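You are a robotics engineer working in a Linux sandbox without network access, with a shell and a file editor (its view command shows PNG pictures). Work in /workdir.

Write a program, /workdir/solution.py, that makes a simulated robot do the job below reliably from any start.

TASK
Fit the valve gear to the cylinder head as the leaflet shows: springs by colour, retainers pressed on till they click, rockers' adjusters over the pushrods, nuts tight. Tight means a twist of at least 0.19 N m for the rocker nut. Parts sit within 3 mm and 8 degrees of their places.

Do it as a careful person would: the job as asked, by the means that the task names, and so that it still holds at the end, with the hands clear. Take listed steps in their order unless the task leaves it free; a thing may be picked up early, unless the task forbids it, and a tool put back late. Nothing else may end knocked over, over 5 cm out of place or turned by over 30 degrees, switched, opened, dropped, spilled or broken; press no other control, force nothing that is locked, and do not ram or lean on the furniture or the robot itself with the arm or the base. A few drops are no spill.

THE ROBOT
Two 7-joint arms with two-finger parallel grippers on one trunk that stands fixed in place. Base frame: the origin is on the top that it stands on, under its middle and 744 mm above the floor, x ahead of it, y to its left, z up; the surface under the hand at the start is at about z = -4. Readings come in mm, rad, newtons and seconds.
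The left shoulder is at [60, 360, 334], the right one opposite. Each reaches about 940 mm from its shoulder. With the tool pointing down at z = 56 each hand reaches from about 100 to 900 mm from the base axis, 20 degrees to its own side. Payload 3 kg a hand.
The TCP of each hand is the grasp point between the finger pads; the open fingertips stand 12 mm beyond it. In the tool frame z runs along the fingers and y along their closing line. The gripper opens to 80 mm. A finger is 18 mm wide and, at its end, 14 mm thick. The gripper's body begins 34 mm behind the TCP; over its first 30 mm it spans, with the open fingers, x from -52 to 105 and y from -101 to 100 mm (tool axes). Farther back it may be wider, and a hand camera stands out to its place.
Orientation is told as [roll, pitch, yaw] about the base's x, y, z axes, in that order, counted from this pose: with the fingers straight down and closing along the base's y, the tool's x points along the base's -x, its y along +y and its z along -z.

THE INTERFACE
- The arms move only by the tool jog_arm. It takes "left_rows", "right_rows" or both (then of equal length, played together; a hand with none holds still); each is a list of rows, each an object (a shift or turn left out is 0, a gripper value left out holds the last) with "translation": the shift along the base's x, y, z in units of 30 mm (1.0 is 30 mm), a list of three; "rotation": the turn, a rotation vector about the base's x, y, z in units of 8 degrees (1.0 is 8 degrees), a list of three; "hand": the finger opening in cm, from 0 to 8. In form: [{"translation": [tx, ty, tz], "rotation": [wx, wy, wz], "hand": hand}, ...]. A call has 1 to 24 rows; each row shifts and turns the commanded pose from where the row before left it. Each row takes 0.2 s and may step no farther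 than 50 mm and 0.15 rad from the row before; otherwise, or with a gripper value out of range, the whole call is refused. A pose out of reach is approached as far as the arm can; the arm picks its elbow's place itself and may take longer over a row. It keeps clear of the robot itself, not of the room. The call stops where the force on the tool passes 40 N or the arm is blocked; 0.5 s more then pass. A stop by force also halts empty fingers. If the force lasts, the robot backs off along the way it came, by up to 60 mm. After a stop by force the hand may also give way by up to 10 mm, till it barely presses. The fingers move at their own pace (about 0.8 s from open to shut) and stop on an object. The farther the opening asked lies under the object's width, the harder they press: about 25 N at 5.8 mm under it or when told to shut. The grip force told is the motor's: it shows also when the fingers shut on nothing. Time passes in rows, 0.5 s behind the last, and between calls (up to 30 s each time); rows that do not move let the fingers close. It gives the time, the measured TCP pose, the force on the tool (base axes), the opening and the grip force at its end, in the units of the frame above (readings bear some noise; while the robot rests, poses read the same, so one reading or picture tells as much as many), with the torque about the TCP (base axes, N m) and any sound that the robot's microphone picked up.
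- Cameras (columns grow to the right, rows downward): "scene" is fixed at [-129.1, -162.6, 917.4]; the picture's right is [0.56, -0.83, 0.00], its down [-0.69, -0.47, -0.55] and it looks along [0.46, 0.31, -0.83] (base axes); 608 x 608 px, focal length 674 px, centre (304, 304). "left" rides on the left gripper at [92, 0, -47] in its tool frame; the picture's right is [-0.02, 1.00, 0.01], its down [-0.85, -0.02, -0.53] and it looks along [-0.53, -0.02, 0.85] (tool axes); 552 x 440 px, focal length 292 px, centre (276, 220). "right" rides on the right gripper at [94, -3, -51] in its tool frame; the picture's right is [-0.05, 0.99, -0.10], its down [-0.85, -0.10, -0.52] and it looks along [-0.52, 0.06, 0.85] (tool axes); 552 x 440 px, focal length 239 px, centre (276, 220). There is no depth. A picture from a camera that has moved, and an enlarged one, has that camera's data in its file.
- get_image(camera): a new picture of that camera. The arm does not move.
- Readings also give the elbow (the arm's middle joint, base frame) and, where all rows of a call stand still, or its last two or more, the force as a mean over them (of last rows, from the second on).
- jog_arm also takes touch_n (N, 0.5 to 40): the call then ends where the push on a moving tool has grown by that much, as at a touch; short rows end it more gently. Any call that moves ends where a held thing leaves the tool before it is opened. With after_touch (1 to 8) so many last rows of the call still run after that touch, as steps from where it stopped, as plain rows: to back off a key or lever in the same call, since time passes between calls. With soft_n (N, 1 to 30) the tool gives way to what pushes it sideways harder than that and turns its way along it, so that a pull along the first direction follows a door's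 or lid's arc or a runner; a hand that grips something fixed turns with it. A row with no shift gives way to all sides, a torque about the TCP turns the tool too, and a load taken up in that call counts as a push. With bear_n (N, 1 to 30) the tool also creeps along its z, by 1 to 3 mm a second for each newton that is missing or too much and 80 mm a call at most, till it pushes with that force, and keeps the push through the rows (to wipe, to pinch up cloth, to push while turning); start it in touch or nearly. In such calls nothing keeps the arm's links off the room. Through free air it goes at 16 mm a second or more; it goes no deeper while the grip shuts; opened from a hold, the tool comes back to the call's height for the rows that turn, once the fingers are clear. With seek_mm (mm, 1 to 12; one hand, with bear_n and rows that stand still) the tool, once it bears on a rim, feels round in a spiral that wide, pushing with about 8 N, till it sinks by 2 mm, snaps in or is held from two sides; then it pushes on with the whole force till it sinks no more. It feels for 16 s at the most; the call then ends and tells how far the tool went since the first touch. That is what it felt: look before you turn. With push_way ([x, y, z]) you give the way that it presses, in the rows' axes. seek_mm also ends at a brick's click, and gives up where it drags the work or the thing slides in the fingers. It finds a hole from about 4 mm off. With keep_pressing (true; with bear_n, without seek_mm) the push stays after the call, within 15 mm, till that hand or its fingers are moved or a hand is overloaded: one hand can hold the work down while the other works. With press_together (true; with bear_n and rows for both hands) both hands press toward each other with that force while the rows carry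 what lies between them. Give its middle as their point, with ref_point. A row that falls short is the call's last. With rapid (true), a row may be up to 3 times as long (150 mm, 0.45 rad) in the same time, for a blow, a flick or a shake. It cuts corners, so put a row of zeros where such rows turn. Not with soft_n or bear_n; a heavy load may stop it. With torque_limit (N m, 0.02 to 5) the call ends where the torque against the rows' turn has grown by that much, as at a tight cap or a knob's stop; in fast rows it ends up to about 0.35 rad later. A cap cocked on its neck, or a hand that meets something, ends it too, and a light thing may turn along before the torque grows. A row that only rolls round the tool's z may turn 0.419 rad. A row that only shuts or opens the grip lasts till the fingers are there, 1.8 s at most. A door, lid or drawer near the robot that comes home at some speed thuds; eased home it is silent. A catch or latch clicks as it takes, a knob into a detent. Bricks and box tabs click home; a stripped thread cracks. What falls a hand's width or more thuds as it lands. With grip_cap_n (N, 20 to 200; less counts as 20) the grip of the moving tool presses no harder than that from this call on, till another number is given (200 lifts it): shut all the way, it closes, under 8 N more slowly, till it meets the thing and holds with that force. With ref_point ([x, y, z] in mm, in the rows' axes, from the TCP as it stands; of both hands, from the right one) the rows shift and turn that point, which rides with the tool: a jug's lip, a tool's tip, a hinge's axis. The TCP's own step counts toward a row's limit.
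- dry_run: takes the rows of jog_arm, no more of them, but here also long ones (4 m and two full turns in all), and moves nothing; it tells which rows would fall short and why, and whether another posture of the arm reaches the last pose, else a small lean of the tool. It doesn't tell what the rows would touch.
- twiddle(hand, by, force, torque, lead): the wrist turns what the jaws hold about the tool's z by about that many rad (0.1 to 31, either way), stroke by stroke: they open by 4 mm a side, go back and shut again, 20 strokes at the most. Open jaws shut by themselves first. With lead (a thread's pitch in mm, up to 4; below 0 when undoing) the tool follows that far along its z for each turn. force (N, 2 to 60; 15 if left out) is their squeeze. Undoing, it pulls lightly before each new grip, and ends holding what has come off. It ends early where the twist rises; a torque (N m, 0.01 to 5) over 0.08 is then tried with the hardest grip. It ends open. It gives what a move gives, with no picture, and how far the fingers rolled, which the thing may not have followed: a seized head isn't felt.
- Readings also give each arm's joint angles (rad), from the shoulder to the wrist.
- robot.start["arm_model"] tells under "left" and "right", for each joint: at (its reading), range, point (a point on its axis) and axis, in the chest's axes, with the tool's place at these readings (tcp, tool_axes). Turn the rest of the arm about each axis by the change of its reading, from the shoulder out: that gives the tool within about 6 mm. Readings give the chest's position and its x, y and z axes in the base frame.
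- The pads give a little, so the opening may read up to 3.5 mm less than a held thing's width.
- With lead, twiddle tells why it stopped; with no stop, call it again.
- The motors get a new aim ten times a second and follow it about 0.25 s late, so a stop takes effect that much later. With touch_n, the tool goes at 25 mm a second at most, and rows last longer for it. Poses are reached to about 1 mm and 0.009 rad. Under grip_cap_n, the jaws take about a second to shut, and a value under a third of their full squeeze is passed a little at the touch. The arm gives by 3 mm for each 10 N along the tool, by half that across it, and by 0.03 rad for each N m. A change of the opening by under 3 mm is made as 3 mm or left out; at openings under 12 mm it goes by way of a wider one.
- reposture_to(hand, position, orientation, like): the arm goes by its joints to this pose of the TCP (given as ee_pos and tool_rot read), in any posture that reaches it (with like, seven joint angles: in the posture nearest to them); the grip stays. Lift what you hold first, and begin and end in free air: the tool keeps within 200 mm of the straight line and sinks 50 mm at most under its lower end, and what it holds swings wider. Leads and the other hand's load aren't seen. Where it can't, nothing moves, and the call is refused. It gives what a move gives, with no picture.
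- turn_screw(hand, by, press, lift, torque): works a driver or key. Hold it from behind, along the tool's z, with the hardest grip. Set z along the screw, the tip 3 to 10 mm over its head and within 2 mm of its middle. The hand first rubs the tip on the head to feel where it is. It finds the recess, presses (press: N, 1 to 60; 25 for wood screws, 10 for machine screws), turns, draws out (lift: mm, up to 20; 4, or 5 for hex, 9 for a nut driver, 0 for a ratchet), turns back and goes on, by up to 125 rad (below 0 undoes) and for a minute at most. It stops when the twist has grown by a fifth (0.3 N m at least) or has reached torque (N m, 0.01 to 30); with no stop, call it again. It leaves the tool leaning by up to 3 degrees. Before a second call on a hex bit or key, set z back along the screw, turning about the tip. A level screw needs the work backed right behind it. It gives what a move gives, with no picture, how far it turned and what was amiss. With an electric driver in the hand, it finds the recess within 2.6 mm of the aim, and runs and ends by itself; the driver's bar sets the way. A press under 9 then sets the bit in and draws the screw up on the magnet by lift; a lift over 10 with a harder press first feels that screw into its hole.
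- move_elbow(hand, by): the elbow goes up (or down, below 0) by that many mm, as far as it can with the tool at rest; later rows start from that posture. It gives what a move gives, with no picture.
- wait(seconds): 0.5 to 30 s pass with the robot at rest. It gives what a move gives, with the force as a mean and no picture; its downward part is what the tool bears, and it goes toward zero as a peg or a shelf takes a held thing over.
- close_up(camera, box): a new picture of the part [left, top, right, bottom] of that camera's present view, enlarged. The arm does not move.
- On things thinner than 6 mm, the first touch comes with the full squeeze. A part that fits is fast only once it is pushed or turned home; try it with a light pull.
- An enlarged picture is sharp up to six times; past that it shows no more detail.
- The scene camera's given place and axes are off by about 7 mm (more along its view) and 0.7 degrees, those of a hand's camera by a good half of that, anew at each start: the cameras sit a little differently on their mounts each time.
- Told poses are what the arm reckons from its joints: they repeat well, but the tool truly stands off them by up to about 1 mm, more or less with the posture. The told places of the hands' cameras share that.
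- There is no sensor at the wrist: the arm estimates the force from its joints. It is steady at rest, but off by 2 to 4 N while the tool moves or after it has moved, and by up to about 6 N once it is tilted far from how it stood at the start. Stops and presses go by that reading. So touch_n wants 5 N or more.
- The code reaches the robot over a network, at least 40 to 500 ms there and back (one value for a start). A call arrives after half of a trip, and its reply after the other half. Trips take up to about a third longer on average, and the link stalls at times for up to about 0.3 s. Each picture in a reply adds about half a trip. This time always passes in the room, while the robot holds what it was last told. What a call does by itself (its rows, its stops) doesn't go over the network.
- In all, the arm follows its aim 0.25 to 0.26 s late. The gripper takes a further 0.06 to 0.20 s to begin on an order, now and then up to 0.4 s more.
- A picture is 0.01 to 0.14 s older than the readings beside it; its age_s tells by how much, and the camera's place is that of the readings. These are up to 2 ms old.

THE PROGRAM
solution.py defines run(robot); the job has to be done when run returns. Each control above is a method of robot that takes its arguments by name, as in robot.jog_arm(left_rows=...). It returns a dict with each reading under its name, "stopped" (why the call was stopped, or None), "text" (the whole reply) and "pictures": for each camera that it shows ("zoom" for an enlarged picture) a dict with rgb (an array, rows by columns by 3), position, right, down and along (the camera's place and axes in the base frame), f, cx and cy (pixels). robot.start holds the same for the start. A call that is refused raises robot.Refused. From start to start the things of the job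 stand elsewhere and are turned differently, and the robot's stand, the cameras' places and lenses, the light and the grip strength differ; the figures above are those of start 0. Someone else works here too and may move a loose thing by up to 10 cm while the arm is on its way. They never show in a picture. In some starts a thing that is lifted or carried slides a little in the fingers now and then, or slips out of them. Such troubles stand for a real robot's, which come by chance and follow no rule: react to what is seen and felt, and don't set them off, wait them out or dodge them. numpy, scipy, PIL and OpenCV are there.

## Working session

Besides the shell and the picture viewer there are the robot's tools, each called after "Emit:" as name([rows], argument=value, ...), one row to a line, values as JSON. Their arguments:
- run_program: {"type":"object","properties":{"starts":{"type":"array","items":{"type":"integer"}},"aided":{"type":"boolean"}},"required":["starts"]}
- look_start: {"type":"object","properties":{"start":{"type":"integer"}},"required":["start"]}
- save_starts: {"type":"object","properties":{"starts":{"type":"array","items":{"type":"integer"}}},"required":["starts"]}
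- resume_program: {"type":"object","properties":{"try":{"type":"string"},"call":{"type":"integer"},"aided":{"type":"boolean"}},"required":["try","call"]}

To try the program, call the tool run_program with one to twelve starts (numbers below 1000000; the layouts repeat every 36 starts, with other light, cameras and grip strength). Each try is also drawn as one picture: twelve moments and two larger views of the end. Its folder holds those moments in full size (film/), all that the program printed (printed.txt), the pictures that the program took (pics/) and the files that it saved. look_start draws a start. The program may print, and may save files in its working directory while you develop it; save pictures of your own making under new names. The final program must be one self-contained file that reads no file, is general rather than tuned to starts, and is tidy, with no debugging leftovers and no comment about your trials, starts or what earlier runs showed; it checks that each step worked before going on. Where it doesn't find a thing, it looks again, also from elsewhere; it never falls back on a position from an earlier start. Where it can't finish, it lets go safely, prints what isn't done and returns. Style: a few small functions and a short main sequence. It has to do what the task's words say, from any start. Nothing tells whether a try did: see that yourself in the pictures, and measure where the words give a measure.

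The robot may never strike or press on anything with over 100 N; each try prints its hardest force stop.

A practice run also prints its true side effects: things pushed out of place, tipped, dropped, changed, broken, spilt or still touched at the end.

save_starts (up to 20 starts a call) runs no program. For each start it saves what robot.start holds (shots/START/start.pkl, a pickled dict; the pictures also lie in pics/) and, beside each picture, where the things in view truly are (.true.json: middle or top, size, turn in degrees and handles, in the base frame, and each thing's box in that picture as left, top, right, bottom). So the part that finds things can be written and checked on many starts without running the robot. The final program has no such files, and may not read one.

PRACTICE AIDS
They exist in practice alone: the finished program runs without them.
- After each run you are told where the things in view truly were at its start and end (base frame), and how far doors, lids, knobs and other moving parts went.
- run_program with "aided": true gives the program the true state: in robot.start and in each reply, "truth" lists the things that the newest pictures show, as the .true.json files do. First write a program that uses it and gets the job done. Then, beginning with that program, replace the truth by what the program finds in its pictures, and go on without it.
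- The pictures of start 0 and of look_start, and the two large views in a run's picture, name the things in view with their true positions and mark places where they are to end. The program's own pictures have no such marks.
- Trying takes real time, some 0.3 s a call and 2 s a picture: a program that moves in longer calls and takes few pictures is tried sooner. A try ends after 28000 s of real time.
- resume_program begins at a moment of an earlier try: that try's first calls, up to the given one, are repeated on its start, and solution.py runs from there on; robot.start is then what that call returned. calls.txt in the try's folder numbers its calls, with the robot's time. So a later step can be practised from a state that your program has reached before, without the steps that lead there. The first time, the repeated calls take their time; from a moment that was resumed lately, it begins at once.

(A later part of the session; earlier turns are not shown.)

```bash
cd /workdir && wc -l src/* dev/* && cat src/a_geometry.py src/b_parts.py
```

```text
   115 src/a_geometry.py
    59 src/b_parts.py
   119 src/c_view.py
   176 src/d_find.py
   102 src/e_arm.py
   176 src/f_bench.py
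     1 dev/C0.pkl
    37 dev/base.py
    30 dev/c1.py
   258 dev/cal.pkl
  7324 dev/col.pkl
   117 dev/core.py
    47 dev/data.py
    52 dev/dims.py
    21 dev/e1.py
    33 dev/e2.py
    31 dev/e3.py
    27 dev/e4.py
    47 dev/e5.py
    32 dev/e6.py
    47 dev/e7.py
    23 dev/e8.py
    18 dev/e9.py
     8 dev/h0.py
    39 dev/h1.py
    30 dev/h2.py
    31 dev/h2b.py
    21 dev/h3.py
    31 dev/head.pkl
    30 dev/head2.pkl
    29 dev/head3.pkl
    11 dev/l1.py
    17 dev/m1.py
    12 dev/m2.py
    18 dev/m3.py
    44 dev/m4.py
    13 dev/p0.py
    17 dev/p1.py
    22 dev/p2.py
     8 dev/p3.py
    24 dev/p4.py
    32 dev/s1.py
    29 dev/s2.py
    11 dev/tile.py
    40 dev/wrap.py
  9409 total
import copy
import itertools

import cv2
import numpy as np
from numpy.linalg import inv, norm
from scipy import ndimage
from scipy.spatial import ConvexHull, cKDTree
from scipy.spatial.transform import Rotation

# ---------------------------------------------------------------- geometry

UP = np.array([0.0, 0.0, 1.0])


def frame(place=(0, 0, 0), turn=(0, 0, 0), scale=1.0):
    """A 4 x 4 pose from a place and a rotation vector."""
    pose = np.eye(4)
    pose[:3, :3] = cv2.Rodrigues(np.array(turn, float))[0] * scale
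    pose[:3, 3] = place
    return pose


def turned(x=0.0, y=0.0, z=0.0):
    return frame(turn=(x, y, z))


def shifted(x=0.0, y=0.0, z=0.0):
    return frame((x, y, z))


def apply(pose, points):
    return np.asarray(points, float) @ pose[:3, :3].T + pose[:3, 3]


def distance(a, b):
    return norm(a[:3, 3] - b[:3, 3])


def turn_between(a, b):
    return Rotation.from_matrix(b[:3, :3] @ a[:3, :3].T).as_rotvec()


def yaw_of(pose):
    return np.arctan2(pose[1, 0] - pose[0, 1], pose[0, 0] + pose[1, 1])


def blend(a, b, share):
    pose = frame(turn=share * turn_between(a, b)) @ a
    pose[:3, 3] = a[:3, 3] + share * (b[:3, 3] - a[:3, 3])
    return pose


def paced(poses, step):
    """Even steps along a chain of poses, none longer than step or than a row may turn."""
    lengths = [max(distance(a, b) / step, norm(turn_between(a, b)) / 0.13, 1e-6) for a, b in zip(poses, poses[1:])]
    marks = np.r_[0, np.cumsum(lengths)]
    shares = np.interp(np.linspace(0, marks[-1], int(marks[-1]) + 2)[1:-1], marks, np.arange(len(poses)))
    return [blend(poses[int(s)], poses[int(s) + 1], s % 1) for s in shares] + [poses[-1]]


def box(x0, x1, y0, y1, z0, z1):
    return np.array(list(itertools.product((x0, x1), (y0, y1), (z0, z1))), float)


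def lathe(x, y, *profile, sides=20):
    """The corners of an upright turned solid, from (radius, height) pairs."""
    a = np.arange(sides) * 2 * np.pi / sides
    return np.vstack([np.c_[x + 1.01 * r * np.sin(a), y + 1.01 * r * np.cos(a), z + 0 * a] for r, z in profile])


def drum(x, y, radius, z0, z1, sides=20):
    return lathe(x, y, (radius, z0), (radius, z1), sides=sides)


class Shape:
    """A union of convex solids, with points strung along their edges."""

    def __init__(self, solids, spacing, floor=-np.inf):
        self.solids, self.corners, self.planes, rows = solids, np.vstack(solids), [], []
        for corners in solids:
            hull = ConvexHull(corners)
            normals = hull.equations[:, :3]
            self.planes.append(np.unique(hull.equations.round(5), axis=0))
            for i, k in np.ndindex(hull.neighbors.shape):
                j = hull.neighbors[i, k]
                if i < j and normals[i] @ normals[j] < 0.9999:
                    a, b = corners[np.delete(hull.simplices[i], k)]
                    count = int(norm(b - a) / spacing + 0.7)
                    rows += [(a + (n + 0.5) / count * (b - a), (b - a) / norm(b - a), normals[i], normals[j])
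                             for n in range(count)]
        self.points, self.tangents, self.left, self.right = np.array(
            [row for row in rows if row[0][2] > floor]).transpose(1, 0, 2)
        self.sharp = (self.left * self.right).sum(1) < 0.8

    def hides(self, eye, points):
        """Which of the points the shape hides from the eye."""
        hidden = np.zeros(len(points), bool)
        rays = points - eye
        end = 1 - 0.6 / norm(rays, axis=1)
        for planes in self.planes:
            slope = planes[:, :3] @ rays.T + 1e-9
            cut = -(planes[:, :3] @ eye + planes[:, 3])[:, None] / slope
            enter, leave = np.where(slope < 0, cut, 0).max(0), np.where(slope > 0, cut, 2).min(0)
            hidden |= (enter < leave - 1e-4) & (enter < end)
        return hidden

    def edges(self, eye):
        """The indices of the points on the creases and outlines that the eye sees."""
        rays = eye - self.points
        a, b = (rays * self.left).sum(1) > 0, (rays * self.right).sum(1) > 0
        index = np.flatnonzero((a != b) | (self.sharp & a & b))
        return index[~self.hides(eye, self.points[index])]


# ---------------------------------------------------------------- the parts, in nominal mm
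# The head's origin is the middle of its deck: x along the studs, y toward the pushrods.
# A part's origin is its middle, z up as it is fitted; a rocker's adjuster lies at +y.

STATIONS = (-78, -26, 26, 78)
SPAN = 32
LABEL_Y = -51.6
DECK = 46
BOARD = 11.5


def head_solids():
    solids = [box(-115.5, 115.5, -57.7, 57.7, -DECK, 0), box(-122.8, 122.8, -52, 64.8, -5.8, -3.3)]
    for x in STATIONS:
        solids += [box(x - 13.5, x + 13.5, -11.8, 11.8, 0, 40), drum(x, 0, 4, 40, 69),
                   box(x - 13.5, x - 10.6, -11.8, 11.8, 40, 43.2), box(x + 10.6, x + 13.5, -11.8, 11.8, 40, 43.2),
                   drum(x, -SPAN, 3.5, 5, 45), lathe(x, -SPAN, (7.6, 0), (7.6, 8.4), (5.8, 11.3)),
                   drum(x, SPAN, 6.5, -0.1, 0.02), box(x - 10.8, x + 10.8, -56.1, -47.2, -0.1, 0.1)]
    return solids


def rocker_solids():
    solids = [box(-10, 10, -12, 12, -9, 9), drum(0, 0, 4.5, -9.02, 9.02),
              lathe(0, -SPAN, (5.4, -2.6), (6.9, -0.6), (6.9, 4.3), (5.4, 6.3)),
              lathe(0, SPAN, (5.1, -2.3), (6.1, -0.8), (6.1, 5.6), (5.1, 7.1)),
              drum(0, SPAN, 5.9, 7.1, 11.1, sides=6), drum(0, SPAN, 2.9, 11.1, 14.3, sides=10)]
    return solids + [np.vstack([box(-5.7, 5.7, 11.9 * s, 12 * s, -4, 7.5), box(-4.3, 4.3, 29 * s, 29.1 * s, -0.7, 5.6)])
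                     for s in (-1, 1)]


SPRING = [drum(0, 0, 12, -17, 17), drum(0, 0, 8.4, -17.02, 17.02)]
SOLIDS = {
    "red spring": SPRING,
    "blue spring": SPRING,
    "retainer": [drum(0, 0, 12.5, -4.5, 4.5), drum(0, 0, 5, -4.52, 4.52)],
    "pushrod": [lathe(0, 0, (5, -33), (6, -32), (6, 32), (5, 33))],
    "rocker": rocker_solids(),
    "nut": [drum(0, 0, 12.5, -3, 9), drum(0, 0, 8, -9, -3), drum(0, 0, 5, -9.02, 9.02)],
}
# Per step: the seat's y and z on the head, and how far above it the part comes free.
STEPS = {"spring": (-SPAN, 17, 46), "retainer": (-SPAN, 38.5, 12), "pushrod": (SPAN, 11, 22),
         "rocker": (0, 49, 30), "nut": (0, 67, 12)}
# How far above an upright part's middle the fingertips hold it.
HOLD = {"red spring": 4, "blue spring": 4, "retainer": -2.5, "pushrod": 18, "rocker": -3, "nut": -0.5}
# Mean and spread of log red/green, log green/blue and log brightness, against the grey of the deck.
TINTS = {
    "red spring": ((0.72, 0.06, -0.4), (0.2, 0.14, 0.6)),
    "blue spring": ((-0.38, -0.5, -0.4), (0.14, 0.15, 0.6)),
    "retainer": ((-0.04, -0.1, -0.5), (0.05, 0.08, 0.5)),
    "pushrod": ((0.02, 0.06, -0.1), (0.05, 0.08, 0.4)),
    "rocker": ((0.01, 0.05, -0.3), (0.05, 0.08, 0.45)),
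    "nut": ((0.17, 0.72, -0.1), (0.1, 0.22, 0.6)),
    "paper": ((0.0, 0.02, 0.3), (0.06, 0.09, 0.3)),
    "red cloth": ((0.65, 0.12, -0.3), (0.16, 0.1, 0.7)),
    "blue cloth": ((-0.24, -0.33, -0.6), (0.09, 0.11, 0.7)),
    "mat": ((-0.19, 0.1, -0.25), (0.05, 0.07, 0.5)),
}
```

```bash
cd /workdir && cat src/c_view.py src/d_find.py
```

```text
# ---------------------------------------------------------------- pictures

def hand_pose(reading, side):
    """The TCP's pose with z up the gripper, y along the closing line and the camera at -x."""
    pose = frame(reading[side + "_ee_pos"])
    pose[:3, :3] = Rotation.from_euler("xyz", reading[side + "_tool_rot"]).as_matrix()
    return pose


def finger_solids(gap):
    g = gap / 2
    return [solid * (1, s, 1) for s in (-1, 1) for solid in (
        box(-10.5, 10.5, g - 1, g + 15.5, -13.5, 8),
        np.vstack([box(-11, 11, g + 7, g + 16, 6, 7), box(-12, 12, g + 9, g + 26, 24, 35)]))]


class View:
    """A hand camera's picture, with the shapes that stand in its way."""

    def __init__(self, picture, hand, gap):
        self.rgb = cv2.GaussianBlur(picture["rgb"].astype(np.float32), (0, 0), 0.7)
        self.focal, self.centre = picture["f"], np.array([picture["cx"], picture["cy"]]) - 0.5
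        self.pose = frame(picture["position"])
        self.pose[:3, :3] = Rotation.from_matrix(np.c_[picture["right"], picture["down"], picture["along"]]).as_matrix()
        self.hand, self.screens = hand, [(Shape(finger_solids(gap), 30), hand)]

    def but(self, **changes):
        view = copy.copy(self)
        vars(view).update(changes)
        return view

    def project(self, points):
        return self.centre + self.focal * points[..., :2] / np.maximum(points[..., 2:], 1)

    def pixels(self, points):
        return self.project(apply(inv(self.pose), points))

    def on_level(self, pixels, z):
        rays = np.c_[(np.reshape(pixels, (-1, 2)) - self.centre) / self.focal, np.ones(len(pixels))] @ self.pose[:3, :3].T
        return self.pose[:3, 3] + rays * (z - self.pose[2, 3]) / np.minimum(rays[:, 2:], -0.05)

    def colours(self, pixels):
        grid = np.atleast_2d(pixels[..., 0]).astype(np.float32), np.atleast_2d(pixels[..., 1]).astype(np.float32)
        return cv2.remap(self.rgb, *grid, cv2.INTER_LINEAR, borderMode=cv2.BORDER_REPLICATE).reshape(*pixels.shape[:-1], 3)

    def shows(self, points):
        pixels = self.pixels(points)
        seen = (pixels > 2).all(1) & (pixels < np.array(self.rgb.shape[1::-1]) - 3).all(1)
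        for shape, pose in self.screens:
            seen[seen] = ~shape.hides(apply(inv(pose), self.pose[:3, 3]), apply(inv(pose), points[seen]))
        return seen

    def clear(self):
        """A mask of the pixels that none of the screens covers."""
        mask = np.ones(self.rgb.shape[:2], np.uint8)
        for shape, pose in self.screens:
            for solid in shape.solids:
                cv2.fillConvexPoly(mask, cv2.convexHull(np.int32(self.pixels(apply(pose, solid)).round())), 0)
        return mask

    def outline(self, shape, pose):
        """The shape's edge points in sight and their directions, in its own frame."""
        index = shape.edges(apply(inv(pose), self.pose[:3, 3]))
        index = index[self.shows(apply(pose, shape.points[index]))]
        return shape.points[index], shape.tangents[index]

    def match(self, points, tangents, relative, reach):
        """The picture's nearest edges across an outline: their pixels, normals and strengths."""
        pixels = self.project(apply(relative, points))
        along = self.project(apply(relative, points + 0.1 * tangents)) - pixels
        along /= norm(along, axis=1, keepdims=True) + 1e-9
        normal = along[:, ::-1] * (1, -1)
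        step = max(0.5, reach / 12)
        offsets = np.arange(-reach - 2 * step, reach + 2.01 * step, step)
        lines = pixels[:, None] + offsets[:, None] * normal[:, None]
        profile = sum(self.colours(lines + k * along[:, None]) for k in (-1.5, 0, 1.5)) / 3
        slope = norm(profile[:, 2:] - profile[:, :-2], axis=2) / (2 * step) / (profile.mean((1, 2)) + 25)[:, None]
        a, m, b = slope[:, :-2], slope[:, 1:-1], slope[:, 2:]
        merit = ((m >= a) & (m > b)) * m / (m + 0.1) * np.exp(-(offsets[2:-2] / reach) ** 2)
        k = np.arange(len(pixels)), merit.argmax(1)
        shift = offsets[2 + k[1]] + step * np.clip(0.5 * (b[k] - a[k]) / (2 * m[k] - a[k] - b[k] + 1e-9), -1, 1)
        return pixels + shift[:, None] * normal, normal, (merit[k] > 0) * m[k] ** 2 / (m[k] ** 2 + 0.06 ** 2)


def adjust(sightings, spread, reaches):
    """Robust least squares for the x that lays each (shape, view, place), at place(x), on the view's edges."""
    spread = np.array(spread, float)
    x, support = np.zeros(len(spread)), 0.0
    for n, reach in enumerate(reaches):
        if n % 3 == 0:
            outlines = [(view, place, *view.outline(shape, place(x * spread))) for shape, view, place in sightings]
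        rows, strengths = [], []
        for view, place, points, tangents in outlines:
            if len(points) > 8:
                poses = inv(view.pose) @ [place((x + dx) * spread) for dx in np.r_[[0 * x], 1e-3 * np.eye(len(x))]]
                target, normal, strength = view.match(points, tangents, poses[0], reach)
                rows.append([((view.project(apply(pose, points)) - target) * normal).sum(1) for pose in poses])
                strengths.append(strength)
        if not rows:
            return x * spread, 0.0
        rows, strength = np.hstack(rows), np.concatenate(strengths)
        error, slopes, step = rows[0], (rows[1:] - rows[0]).T / 1e-3, 0 * x
        for _ in range(5):
            weight = strength / (1 + ((error + slopes @ step) / max(0.5, reach / 4)) ** 2) / reach ** 2
            step = -np.linalg.solve(slopes.T @ (slopes * weight[:, None]) + np.eye(len(x)), slopes.T @ (weight * error) + x)
        x += step
        support = np.mean(strength * np.exp(-(error + slopes @ step) ** 2))
    return x * spread, support


def fit(shape, pose, views, spread, reaches):
    """The pose, moved and turned about its own axes, that suits the views best, and its share of true edges."""
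    def place(x):
        return pose @ frame(x[:3], x[3:])

    best, support = adjust([(shape, view, place) for view in views], spread, reaches)
    return place(best), support


# ---------------------------------------------------------------- finding loose parts

class Part:
    def __init__(self, kind, pose, merit=0.0):
        self.kind, self.pose, self.merit = kind, pose, merit

    @property
    def place(self):
        return self.pose[:3, 3]

    @property
    def lean(self):
        """How far the part is from standing the way it is fitted."""
        up = self.pose[2, 2] if self.kind in ("rocker", "nut") else abs(self.pose[2, 2])
        return np.arccos(np.clip(up, -1, 1))


def likeness(rgb, kind):
    """From 0 to 1: how well colours suit a kind of thing."""
    r, g, b = np.moveaxis(np.log((rgb + 10) / 150), -1, 0)
    mean, spread = np.float32(TINTS[kind])
    distance = (((np.stack([r - g, g - b, (r + g + b) / 3], -1) - mean) / spread) ** 2).sum(-1)
    return 1 / (1 + (distance / 4) ** 2)


def peaks(score, count, floor=0.0):
    rows, cols = np.nonzero((score >= cv2.dilate(score, np.ones((9, 9)))) & (score > floor))
    return np.c_[cols, rows][np.argsort(-score[rows, cols])[:count]]


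def spots(image, size):
    return cv2.GaussianBlur(image, (0, 0), size) - cv2.GaussianBlur(image, (0, 0), 2 * size)


def silhouette(view, shape, pose, margin=0):
    """A mask of the shape as the view has it, and the pixel of the mask's corner."""
    corners = [view.pixels(apply(pose, solid)) for solid in shape.solids]
    low, high = (np.clip(f(np.vstack(corners), axis=0), -200, 800).astype(int) for f in (np.min, np.max))
    mask = np.zeros((high - low + 2 * margin + 2)[::-1], np.uint8)
    for pixels in corners:
        cv2.fillConvexPoly(mask, cv2.convexHull(np.int32((pixels - low + margin) * 8)), 1, shift=3)
    return mask, low - margin


def attitudes(kind):
    """The ways in which a loose part can lie."""
    lying = turned(x=np.pi / 2)
    if kind == "rocker":
        return [turned(z=a) @ turned(y=roll) for a in np.arange(16) * np.pi / 16 for roll in (0, np.pi / 2)]
    return [np.eye(4)] + [turned(z=a) @ lying for a in np.arange(16) * np.pi / (8 if kind == "nut" else 16)]


def covering_poses(view, like, shape, poses):
    """Each pose shifted to where the shape best covers a patch of colour, and the contrast there."""
    padded = cv2.copyMakeBorder(like, 300, 500, 300, 400, cv2.BORDER_CONSTANT, value=0.3)
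    for pose in poses:
        slack = int(10 * view.focal / distance(view.pose, pose))
        mask, corner = silhouette(view, shape, pose, 5)
        rim = cv2.dilate(mask, np.ones((9, 9))) - mask
        (left, top), (rows, cols) = corner + 300 - slack, np.add(mask.shape, 2 * slack)
        score = cv2.matchTemplate(padded[top:top + rows, left:left + cols],
                                  np.float32(mask / max(mask.sum(), 1) - rim / max(rim.sum(), 1)), cv2.TM_CCORR)
        _, contrast, _, at = cv2.minMaxLoc(score)
        place = view.on_level([view.pixels(pose[:3, 3]) + at - slack], pose[2, 3])[0]
        yield contrast, frame(place - pose[:3, 3]) @ pose


def part_guesses(view, kind, shape, ground):
    """Rough poses of parts of one kind, each with its contrast."""
    like = likeness(view.rgb, kind)
    size = view.focal / (view.pose[2, 3] - ground)
    patches = spots(like * view.clear(), 5 * size)
    resting = [(attitude, ground - apply(attitude, shape.corners)[:, 2].min()) for attitude in attitudes(kind)]
    for seed in peaks(patches, 25, 0.08):
        if in_work_area(view.on_level([seed], ground + 20)[0]):
            poses = [frame(view.on_level([seed], z)[0]) @ attitude for attitude, z in resting]
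            first, *others = covering_poses(view, like, shape, poses)
            yield from (found for found in (first, max(others, key=lambda f: f[0])) if found[0] > 0.33)
            if kind == "pushrod":
                half = shape.corners[:, 2].max()
                yield 2 * patches[seed[1], seed[0]], frame(view.on_level([seed], ground + 7 + 2 * half)[0] - half * UP)


def in_work_area(place):
    return 30 < place[0] < 700 and abs(place[1]) < 740


def colour_share(kind, points, views):
    """How much of what the views show at these points has the kind's colour."""
    shares = [likeness(view.colours(view.pixels(points)), kind)[view.shows(points)] for view in views]
    return np.concatenate(shares + [[0.0]]).mean()


def fit_part(kind, shape, pose, views, sway=0.12):
    """The part near a pose, with a merit from its edges and its colour."""
    views = [view for view in views if view.shows(pose[None, :3, 3])[0]]
    views = sorted(views, key=lambda view: distance(view.pose, pose))[:4]
    if not views:
        return Part(kind, pose)
    reaches = np.geomspace(max(4, 5 * views[0].focal / distance(views[0].pose, pose)), 1.7, 6)
    pose, support = fit(shape, pose, views, [3, 3, 3, sway, sway, 0.1 * (kind == "rocker")], reaches)
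    merit = support * min(1, 0.3 + 2 * colour_share(kind, apply(pose, 0.75 * shape.points[::4]), views))
    if kind == "rocker":
        locknut = shape.solids[4] * (0.7, 1, 1)
        merit += 0.3 * np.subtract(*[colour_share("nut", apply(pose, locknut * (1, end, 1)), views) for end in (1, -1)])
    return Part(kind, pose, merit)


def lookalikes(kind):
    """Rounds of turns after which a part looks much the same."""
    if kind == "rocker":
        rolls = [turned(z=end) @ turned(y=roll) for end in (0, np.pi) for roll in np.arange(8) * np.pi / 4]
        return [rolls, [turned(x=pitch) for pitch in (-0.25, 0, 0.25)], rolls[::2]]
    leans = [turned(0.7 * np.cos(a), 0.7 * np.sin(a)) for a in np.arange(6) * np.pi / 3]
    return [leans * (kind != "pushrod"), [np.eye(4), turned(x=np.pi)]]


def settle(part, shape, views):
    """The best of the poses that the part might be mistaken for."""
    for turns in lookalikes(part.kind):
        rivals = [fit_part(part.kind, shape, part.pose @ turn, views) for turn in turns]
        part = max([part] + rivals, key=lambda rival: rival.merit)
    if part.kind != "rocker" and part.lean < 0.17:
        part = fit_part(part.kind, shape, frame(part.place), views, sway=0)
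    return part


def head_guesses(view):
    """Poses of the head from rows of four evenly spaced bores or labels."""
    level = 52
    r, g, b = np.log(view.rgb + 25).transpose(2, 0, 1)
    size = 4 * view.focal / (view.pose[2, 3] - level)
    for score, y in ((-spots(r + g + b, size), SPAN), (spots(r + b - 2 * g, size) + abs(spots(r - b, size)), LABEL_Y)):
        points = view.on_level(peaks(score, 40), level)
            scale = norm(b - a) / np.ptp(STATIONS)
            if 0.85 < scale < 1.15 and all(norm(points - a - t * (b - a), axis=1).min() < 4 for t in (1 / 3, 2 / 3)):
                yield frame((a + b) / 2, np.arctan2(*(b - a)[1::-1]) * UP, scale) @ shifted(y=-y)


def calibrate(shape, poses, views, spread, reaches):
    """Fits a camera's mount along with a shape's place, yaw and size. Gives support, mount and the first pose."""
    def placed(pose, x):
        return pose @ frame(x[6:9], x[9] * UP, 1 + x[10])

    def sighting(pose, view):
        return shape, view, lambda x: view.pose @ inv(view.pose @ frame(x[:3], x[3:6])) @ placed(pose, x)

    best, support = adjust([sighting(pose, view) for pose, view in zip(poses, views)], spread, reaches)
    return support, frame(best[:3], best[3:6]), placed(poses[0], best)


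def large_patches(view, kind):
    patch = cv2.morphologyEx(np.uint8(likeness(view.rgb, kind) > 0.4) * view.clear(), cv2.MORPH_CLOSE, np.ones((7, 7)))
    mask = np.zeros_like(patch)
    for line in cv2.findContours(patch, cv2.RETR_EXTERNAL, cv2.CHAIN_APPROX_SIMPLE)[0]:
        if cv2.contourArea(line) > 1500:
            cv2.fillPoly(mask, [cv2.convexHull(line) if kind == "paper" else line], 1)
    return mask


def bulk(views, kind, table, height):
    """Points on the outside of what the views' large patches of one colour may be, sloping away from the robot."""
    axes = np.arange(150, 720, 10), np.arange(-780, 780, 10), table + np.arange(10, height, 10)
    grid = np.stack(np.meshgrid(*axes, indexing="ij"), -1)
    votes = np.zeros((2, *grid.shape[:3]))
    for view in views:
        pixels = np.float32(view.pixels(grid)).reshape(len(grid), -1, 2)
        mask, clear = large_patches(view, kind), cv2.erode(view.clear(), np.ones((21, 21)), borderValue=0)
        votes += [cv2.remap(m * clear, pixels, None, cv2.INTER_NEAREST).reshape(grid.shape[:3]) for m in (mask, 1 - mask)]
    full = np.logical_and.accumulate(votes[1] <= 0.3 * votes[0], axis=2)
    foot = cv2.morphologyEx(np.uint8(full[..., 0] & (votes[0, ..., 0] > 0)), cv2.MORPH_OPEN, np.ones((3, 3)))
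    full &= grid[..., 2] - table < 19 * (np.cumsum(foot, 0) * foot)[..., None]
    return grid[full & ~ndimage.binary_erosion(full)]
```

```bash
cd /workdir && cat src/e_arm.py src/f_bench.py
```

```text
# ---------------------------------------------------------------- the arms

class Trouble(Exception):
    """A step did not work."""


class Arm:
    KEEP_OUT = 315

    def __init__(self, robot, side):
        self.robot, self.side, self.reply = robot, side, robot.start
        self.sign = 1 if side == "left" else -1
        self.shoulder = np.array([60.0, 360.0 * self.sign])
        self.aim = self.pose
        self.mount, self.gain, self.held = np.eye(4), np.float32(1), None

    @property
    def pose(self):
        return hand_pose(self.reply, self.side)

    @property
    def gap(self):
        return self.reply[self.side + "_finger_gap"]

    def radius(self, pose):
        return norm(pose[:2, 3] - self.shoulder)

    def easy_yaw(self, place):
        """The yaw that leaves the wrist in the middle of its range."""
        x, y = place[:2] - self.shoulder
        return np.arctan2(y, x) - self.sign * np.pi / 4

    def wrist(self, pose):
        return (yaw_of(pose) - self.easy_yaw(pose[:3, 3]) + np.pi) % (2 * np.pi) - np.pi

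    def may_reach(self, pose):
        """A rough test of reach. A hand that leans away from the shoulder gets nearer to it."""
        radius = self.radius(pose @ shifted(z=180))
        return 210 + 0.45 * min(pose[2, 3], 150) < radius < 780 and abs(self.wrist(pose)) < 2.75

    def pushed_out(self, pose, radius=KEEP_OUT):
        return frame([*(pose[:2, 3] - self.shoulder) * max(radius / self.radius(pose) - 1, 0), 0]) @ pose

    def way(self, start, goal):
        """Poses from start to goal that go round the arm's own foot and keep the wrist in range."""
        ends = np.array([[*p[:3, 3], self.wrist(p), *turn_between(turned(z=yaw_of(p)), p)] for p in (start, goal)])
        radius = min(self.KEEP_OUT, self.radius(start), self.radius(goal))
        poses = []
        for state in np.linspace(*ends, 7)[1:]:
            place = self.pushed_out(frame(state[:3]), radius)[:3, 3]
            poses.append(frame(place, state[4:]) @ turned(z=state[3] + self.easy_yaw(place)))
        return poses

    def rows(self, poses):
        return {self.side + "_rows": [
            {"translation": ((b[:3, 3] - a[:3, 3]) / 30).tolist(), "rotation": (np.degrees(turn_between(a, b)) / 8).tolist()}
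            for a, b in zip([self.aim] + poses, poses)]}

    def can_follow(self, poses):
        return "short" not in self.robot.dry_run(**self.rows(self.way(self.aim, poses[0]) + poses[1:]))["text"]

    def jog(self, poses, **how):
        self.note(self.robot.jog_arm(**self.rows(poses), **how), poses[-1])

    def note(self, reply, aim):
        """Keeps the reckoned aim of the motors near to what the arm reads."""
        self.reply = reply
        arrived = not reply["stopped"] and distance(aim, self.pose) < 3
        self.aim = blend(aim, self.pose, 0.4) if arrived else self.pose

    def follow(self, poses, step=36.0, **how):
        """Moves through the poses. Tells whether it got to the end or was stopped."""
        poses = paced([self.aim] + poses, step)
        for first in range(0, len(poses), 24):
            chunk = poses[first:first + 24]
            self.jog(chunk, **how)
            if self.reply["stopped"]:
                return False
            if distance(chunk[-1], self.pose) > 6:
                raise Trouble(f"the {self.side} arm fell short")
        return True

    def travel(self, goal):
        if not self.follow(self.way(self.aim, goal)):
            raise Trouble(self.reply["stopped"])

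    def feel(self, goal, step=5.0, force=9):
        """A slow straight move that ends at a touch. Tells whether it got to the goal."""
        return self.follow([goal], step, touch_n=force)

    def open(self, gap):
        self.note(self.robot.jog_arm(**{self.side + "_rows": [{"hand": float(np.clip(gap, 0, 80)) / 10}]}), self.aim)

    def park(self):
        goal = frame((350, 620 * self.sign, 300), (0, 0, 0.3 * self.sign))
        if distance(goal, self.pose) > 20:
            self.travel(goal)

    def picture(self):
        return View(self.robot.get_image(camera=self.side)["pictures"][self.side], self.pose, self.gap)


# ---------------------------------------------------------------- the bench

class Seat:
    """A part's place on the head."""

    def __init__(self, kind, step, station):
        y, z, self.entry = STEPS[step]
        self.kind, self.step, self.station, self.place = kind, step, station, np.array([STATIONS[station], y, z])

    def __str__(self):
        return f"{self.kind} {self.station + 1}"


class Bench:
    """What is known of the head, the loose parts and the things that stand round them."""

    def __init__(self, robot):
        self.arms = [Arm(robot, "left"), Arm(robot, "right")]
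        self.active, self.scale, self.head = None, 1.0, np.eye(4)
        self.body, self.shapes = Shape(head_solids(), 4), {}
        self.fitted, self.loose, self.mistaken = [], [], []
        self.leaflet = self.cloths = self.rack = self.mat = np.zeros((0, 3))

    @property
    def board(self):
        return self.head[2, 3] - DECK * self.scale

    def use(self, arm):
        for other in self.arms:
            if other is not arm:
                other.park()
        self.active = arm

    def corrected(self, arm, view):
        return view.but(pose=view.pose @ arm.mount, rgb=view.rgb * arm.gain, screens=view.screens + [(self.body, self.head)])

    def look(self, arm):
        return self.corrected(arm, arm.picture())

    def sweep(self, arm, shift=0):
        """Pictures from straight above the arm's half of the bench."""
        self.use(arm)
        arm.open(0)
        views = []
        for n, y in enumerate((530, 380, 230, 80)):
            for x in (335 + shift / 4, 455 - shift / 4)[::(-1) ** n]:
                arm.travel(frame((x, arm.sign * (y + shift), 260 + shift / 2), (0, 0.55, 0)))
                views.append(arm.picture())
        return views

    def circle(self, arm, place):
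        """Pictures of one place from all round."""
        self.use(arm)
        arm.open(80)
        above = arm.pushed_out(frame((*place[:2], 195)), 330)
        views = []
        for wrist in (2.25, 0.75, -0.75, -2.25):
            arm.travel(above @ turned(z=arm.easy_yaw(place) + arm.sign * wrist))
            views.append(arm.picture())
        return views

    def find_head(self, views):
        """The head's likeliest pose, with its size, and the view that shows it."""
        bare = Shape(head_solids(), 4)
        found = [(*fit(bare, guess, [view], [5, 5, 0, 0, 0, 0.05], [6, 4, 3, 2]), view)
                 for view in views for guess in head_guesses(view)]
        pose, support, view = max(found, key=lambda f: f[1], default=(None, 0, None))
        log('find_head', support)  # dev
        if support < 0.5:
            raise Trouble("the cylinder head was not found")
        return pose, view

    def calibrate(self, arm, views, guess, eye):
        """Finds how the arm's camera sits and what it takes for grey. Gives the head's pose, with its size."""
        close = self.circle(arm, guess[:3, 3])
        pads = Shape([box(-9, 9, a * s, b * s, -9.8, 5.5) for s in (-1, 1) for a, b in ((40, 49), (49, 54))], 1)
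        tries = []
        for start in (shifted(z=z) for z in (-7, 0, 7)):
            moved = [view.but(pose=view.pose @ start, screens=[]) for view in close]
            rough = start @ calibrate(pads, [view.hand for view in close], moved, [3, 3, 4] + [0] * 8, np.geomspace(20, 3, 8))[1]
            moved = [view.but(pose=view.pose @ rough) for view in views + close]
            for grow in (0.96, 1, 1.04):
                poses = [eye @ frame(scale=grow) @ inv(eye) @ guess] * len(moved)
                support, mount, pose = calibrate(self.body, poses, moved, [2, 2, 3] + [0.007] * 3 + [5, 5, 8, 0.02, 0.03],
                                                 [16, 16, 12, 12, 8, 6, 4, 3, 2, 2, 2])
                tries.append((support, rough @ mount, pose))
        support, arm.mount, pose = max(tries, key=lambda t: t[0])
        log('calibrate', arm.side, np.array([t[0] for t in tries]), arm.mount[:3, 3], pose[:3, 3], norm(pose[:3, 0]))  # dev
        if support < 0.48:
            raise Trouble("the cylinder head could not be measured")
        deck = apply(pose, [(x, y, 0.5) for x in range(-104, 105, 13) for y in range(-40, 53, 13)])
        moved = [view.but(pose=view.pose @ arm.mount, screens=view.screens + [(self.body, pose)]) for view in close]
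        greys = np.vstack([view.colours(view.pixels(deck))[view.shows(deck)] for view in moved])
        arm.gain = np.float32(135 / np.median(greys, 0))
        return pose

    def measure(self, shift):
        """Finds the head, calibrates both cameras on it and takes stock of the bench."""
        views = {arm: self.sweep(arm, shift) for arm in self.arms}
        guess, view = self.find_head(sum(views.values(), []))
        poses = [self.calibrate(arm, views[arm], guess, view.pose) for arm in self.arms[::-1]]
        self.scale = np.mean([norm(pose[:3, 0]) for pose in poses])
        self.head = frame(poses[-1][:3, 3], yaw_of(poses[-1]) * UP)
        self.shapes = {kind: Shape([self.scale * solid for solid in solids], 1.5, floor=-19)
                       for kind, solids in SOLIDS.items()}
        self.record([])
        self.take_stock([self.corrected(arm, view) for arm in self.arms for view in views[arm]])

    def survey(self, shift):
        arms = sorted(self.arms, key=lambda arm: arm is not self.active)
        self.take_stock([self.corrected(arm, view) for arm in arms for view in self.sweep(arm, shift)])

    def take_stock(self, views):
        table = self.board - BOARD
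        self.leaflet = bulk(views, "paper", table, 290)
        self.cloths = np.vstack([bulk(views, kind, table, 115) for kind in ("red cloth", "blue cloth")])
        self.loose = []
        for kind in ("red spring", "blue spring", "nut", "rocker", "retainer", "pushrod"):
            self.find_parts(kind, views)
        racked = [part for part in self.loose if part.kind == "pushrod" and part.place[2] > self.board + 36 * self.scale]
        self.rack = np.vstack([drum(*part.place[:2], 26, self.board, self.board + 21 * self.scale) for part in racked]
                              or [self.rack])
        grid = np.array(list(itertools.product(range(120, 560, 6), range(-560, 560, 6), [self.board])))
        green = sum((likeness(view.colours(view.pixels(grid)), "mat") > 0.4) & view.shows(grid) for view in views)
        self.mat = grid[green > 1]
        if not self.fitted:
            self.colours = [max(("red spring", "blue spring"), key=lambda kind: colour_share(kind, label, views))
                            for label in (self.on_head(box(x - 8.5, x + 8.5, -54, -49, 0.5, 0.6)) for x in STATIONS)]
        log('stock', self.colours, *[f'\n   {p.kind} {p.place} lean {p.lean:.2f} merit {p.merit:.2f}' for p in self.loose])  # dev

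    def find_parts(self, kind, views):
        """Adds to the loose parts the likeliest ones of a kind, as many as are missing."""
        shape, found, tried = self.shapes[kind], [], []
        guesses = [guess for view in views for guess in part_guesses(view, kind, shape, self.board - 3)]
        for _, pose in sorted(guesses, key=lambda guess: -guess[0]):
            if self.is_vacant(pose, self.loose + found) and sum(distance(pose, other) < 10 for other in tried) < 4:
                tried.append(pose)
                part = max((fit_part(kind, shape, shifted(z=z) @ pose, views) for z in (-8, 3)), key=lambda p: p.merit)
                part = settle(part, shape, views) if part.merit > 0.3 else part
                if part.merit > 0.45 and self.is_vacant(part.pose, self.loose + found) and self.is_resting(part):
                    found.append(part)
        missing = (2 if "spring" in kind else 4) - sum(other.kind == kind for other in self.fitted + self.loose)
        log('found', kind, len(guesses), len(tried), np.array(sorted([p.merit for p in found])[::-1]))  # dev
        self.loose += sorted(found, key=lambda part: -part.merit)[:missing]

    def is_vacant(self, pose, parts):
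        near = [norm(self.points(part) - pose[:3, 3], axis=1).min() < 11 for part in parts + self.mistaken]
        return in_work_area(pose[:3, 3]) and not any(near) and not (norm(self.leaflet[:, :2] - pose[:2, 3], axis=1) < 8).any()

    def is_resting(self, part):
        return -BOARD - 4 < apply(part.pose, self.shapes[part.kind].corners)[:, 2].min() - self.board < 10

    def points(self, part):
        return apply(part.pose, np.vstack([self.shapes[part.kind].points[::4], self.shapes[part.kind].corners]))

    def on_head(self, points):
        return apply(self.head, self.scale * np.asarray(points))

    def seated(self, seat):
        return Part(seat.kind, self.head @ frame(self.scale * seat.place))

    def record(self, fitted):
        self.fitted = fitted
        solids = head_solids() + [solid + seat.place for seat in fitted for solid in SOLIDS[seat.kind]]
        self.body = Shape([self.scale * solid for solid in solids], 3)

    def track_head(self, view):
        """Updates the head's pose from a close view. Tells whether it is still about there."""
        view = view.but(screens=[screen for screen in view.screens if screen[0] is not self.body])
        pose, support = fit(self.body, self.head, [view], [2, 2, 1, 0, 0, 0.01], [8, 6, 4, 3, 2, 2])
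        log('head', pose[:3, 3], round(yaw_of(pose), 4), round(support, 2))  # dev
        if support > 0.42:
            self.head = pose
        return support > 0.42
```

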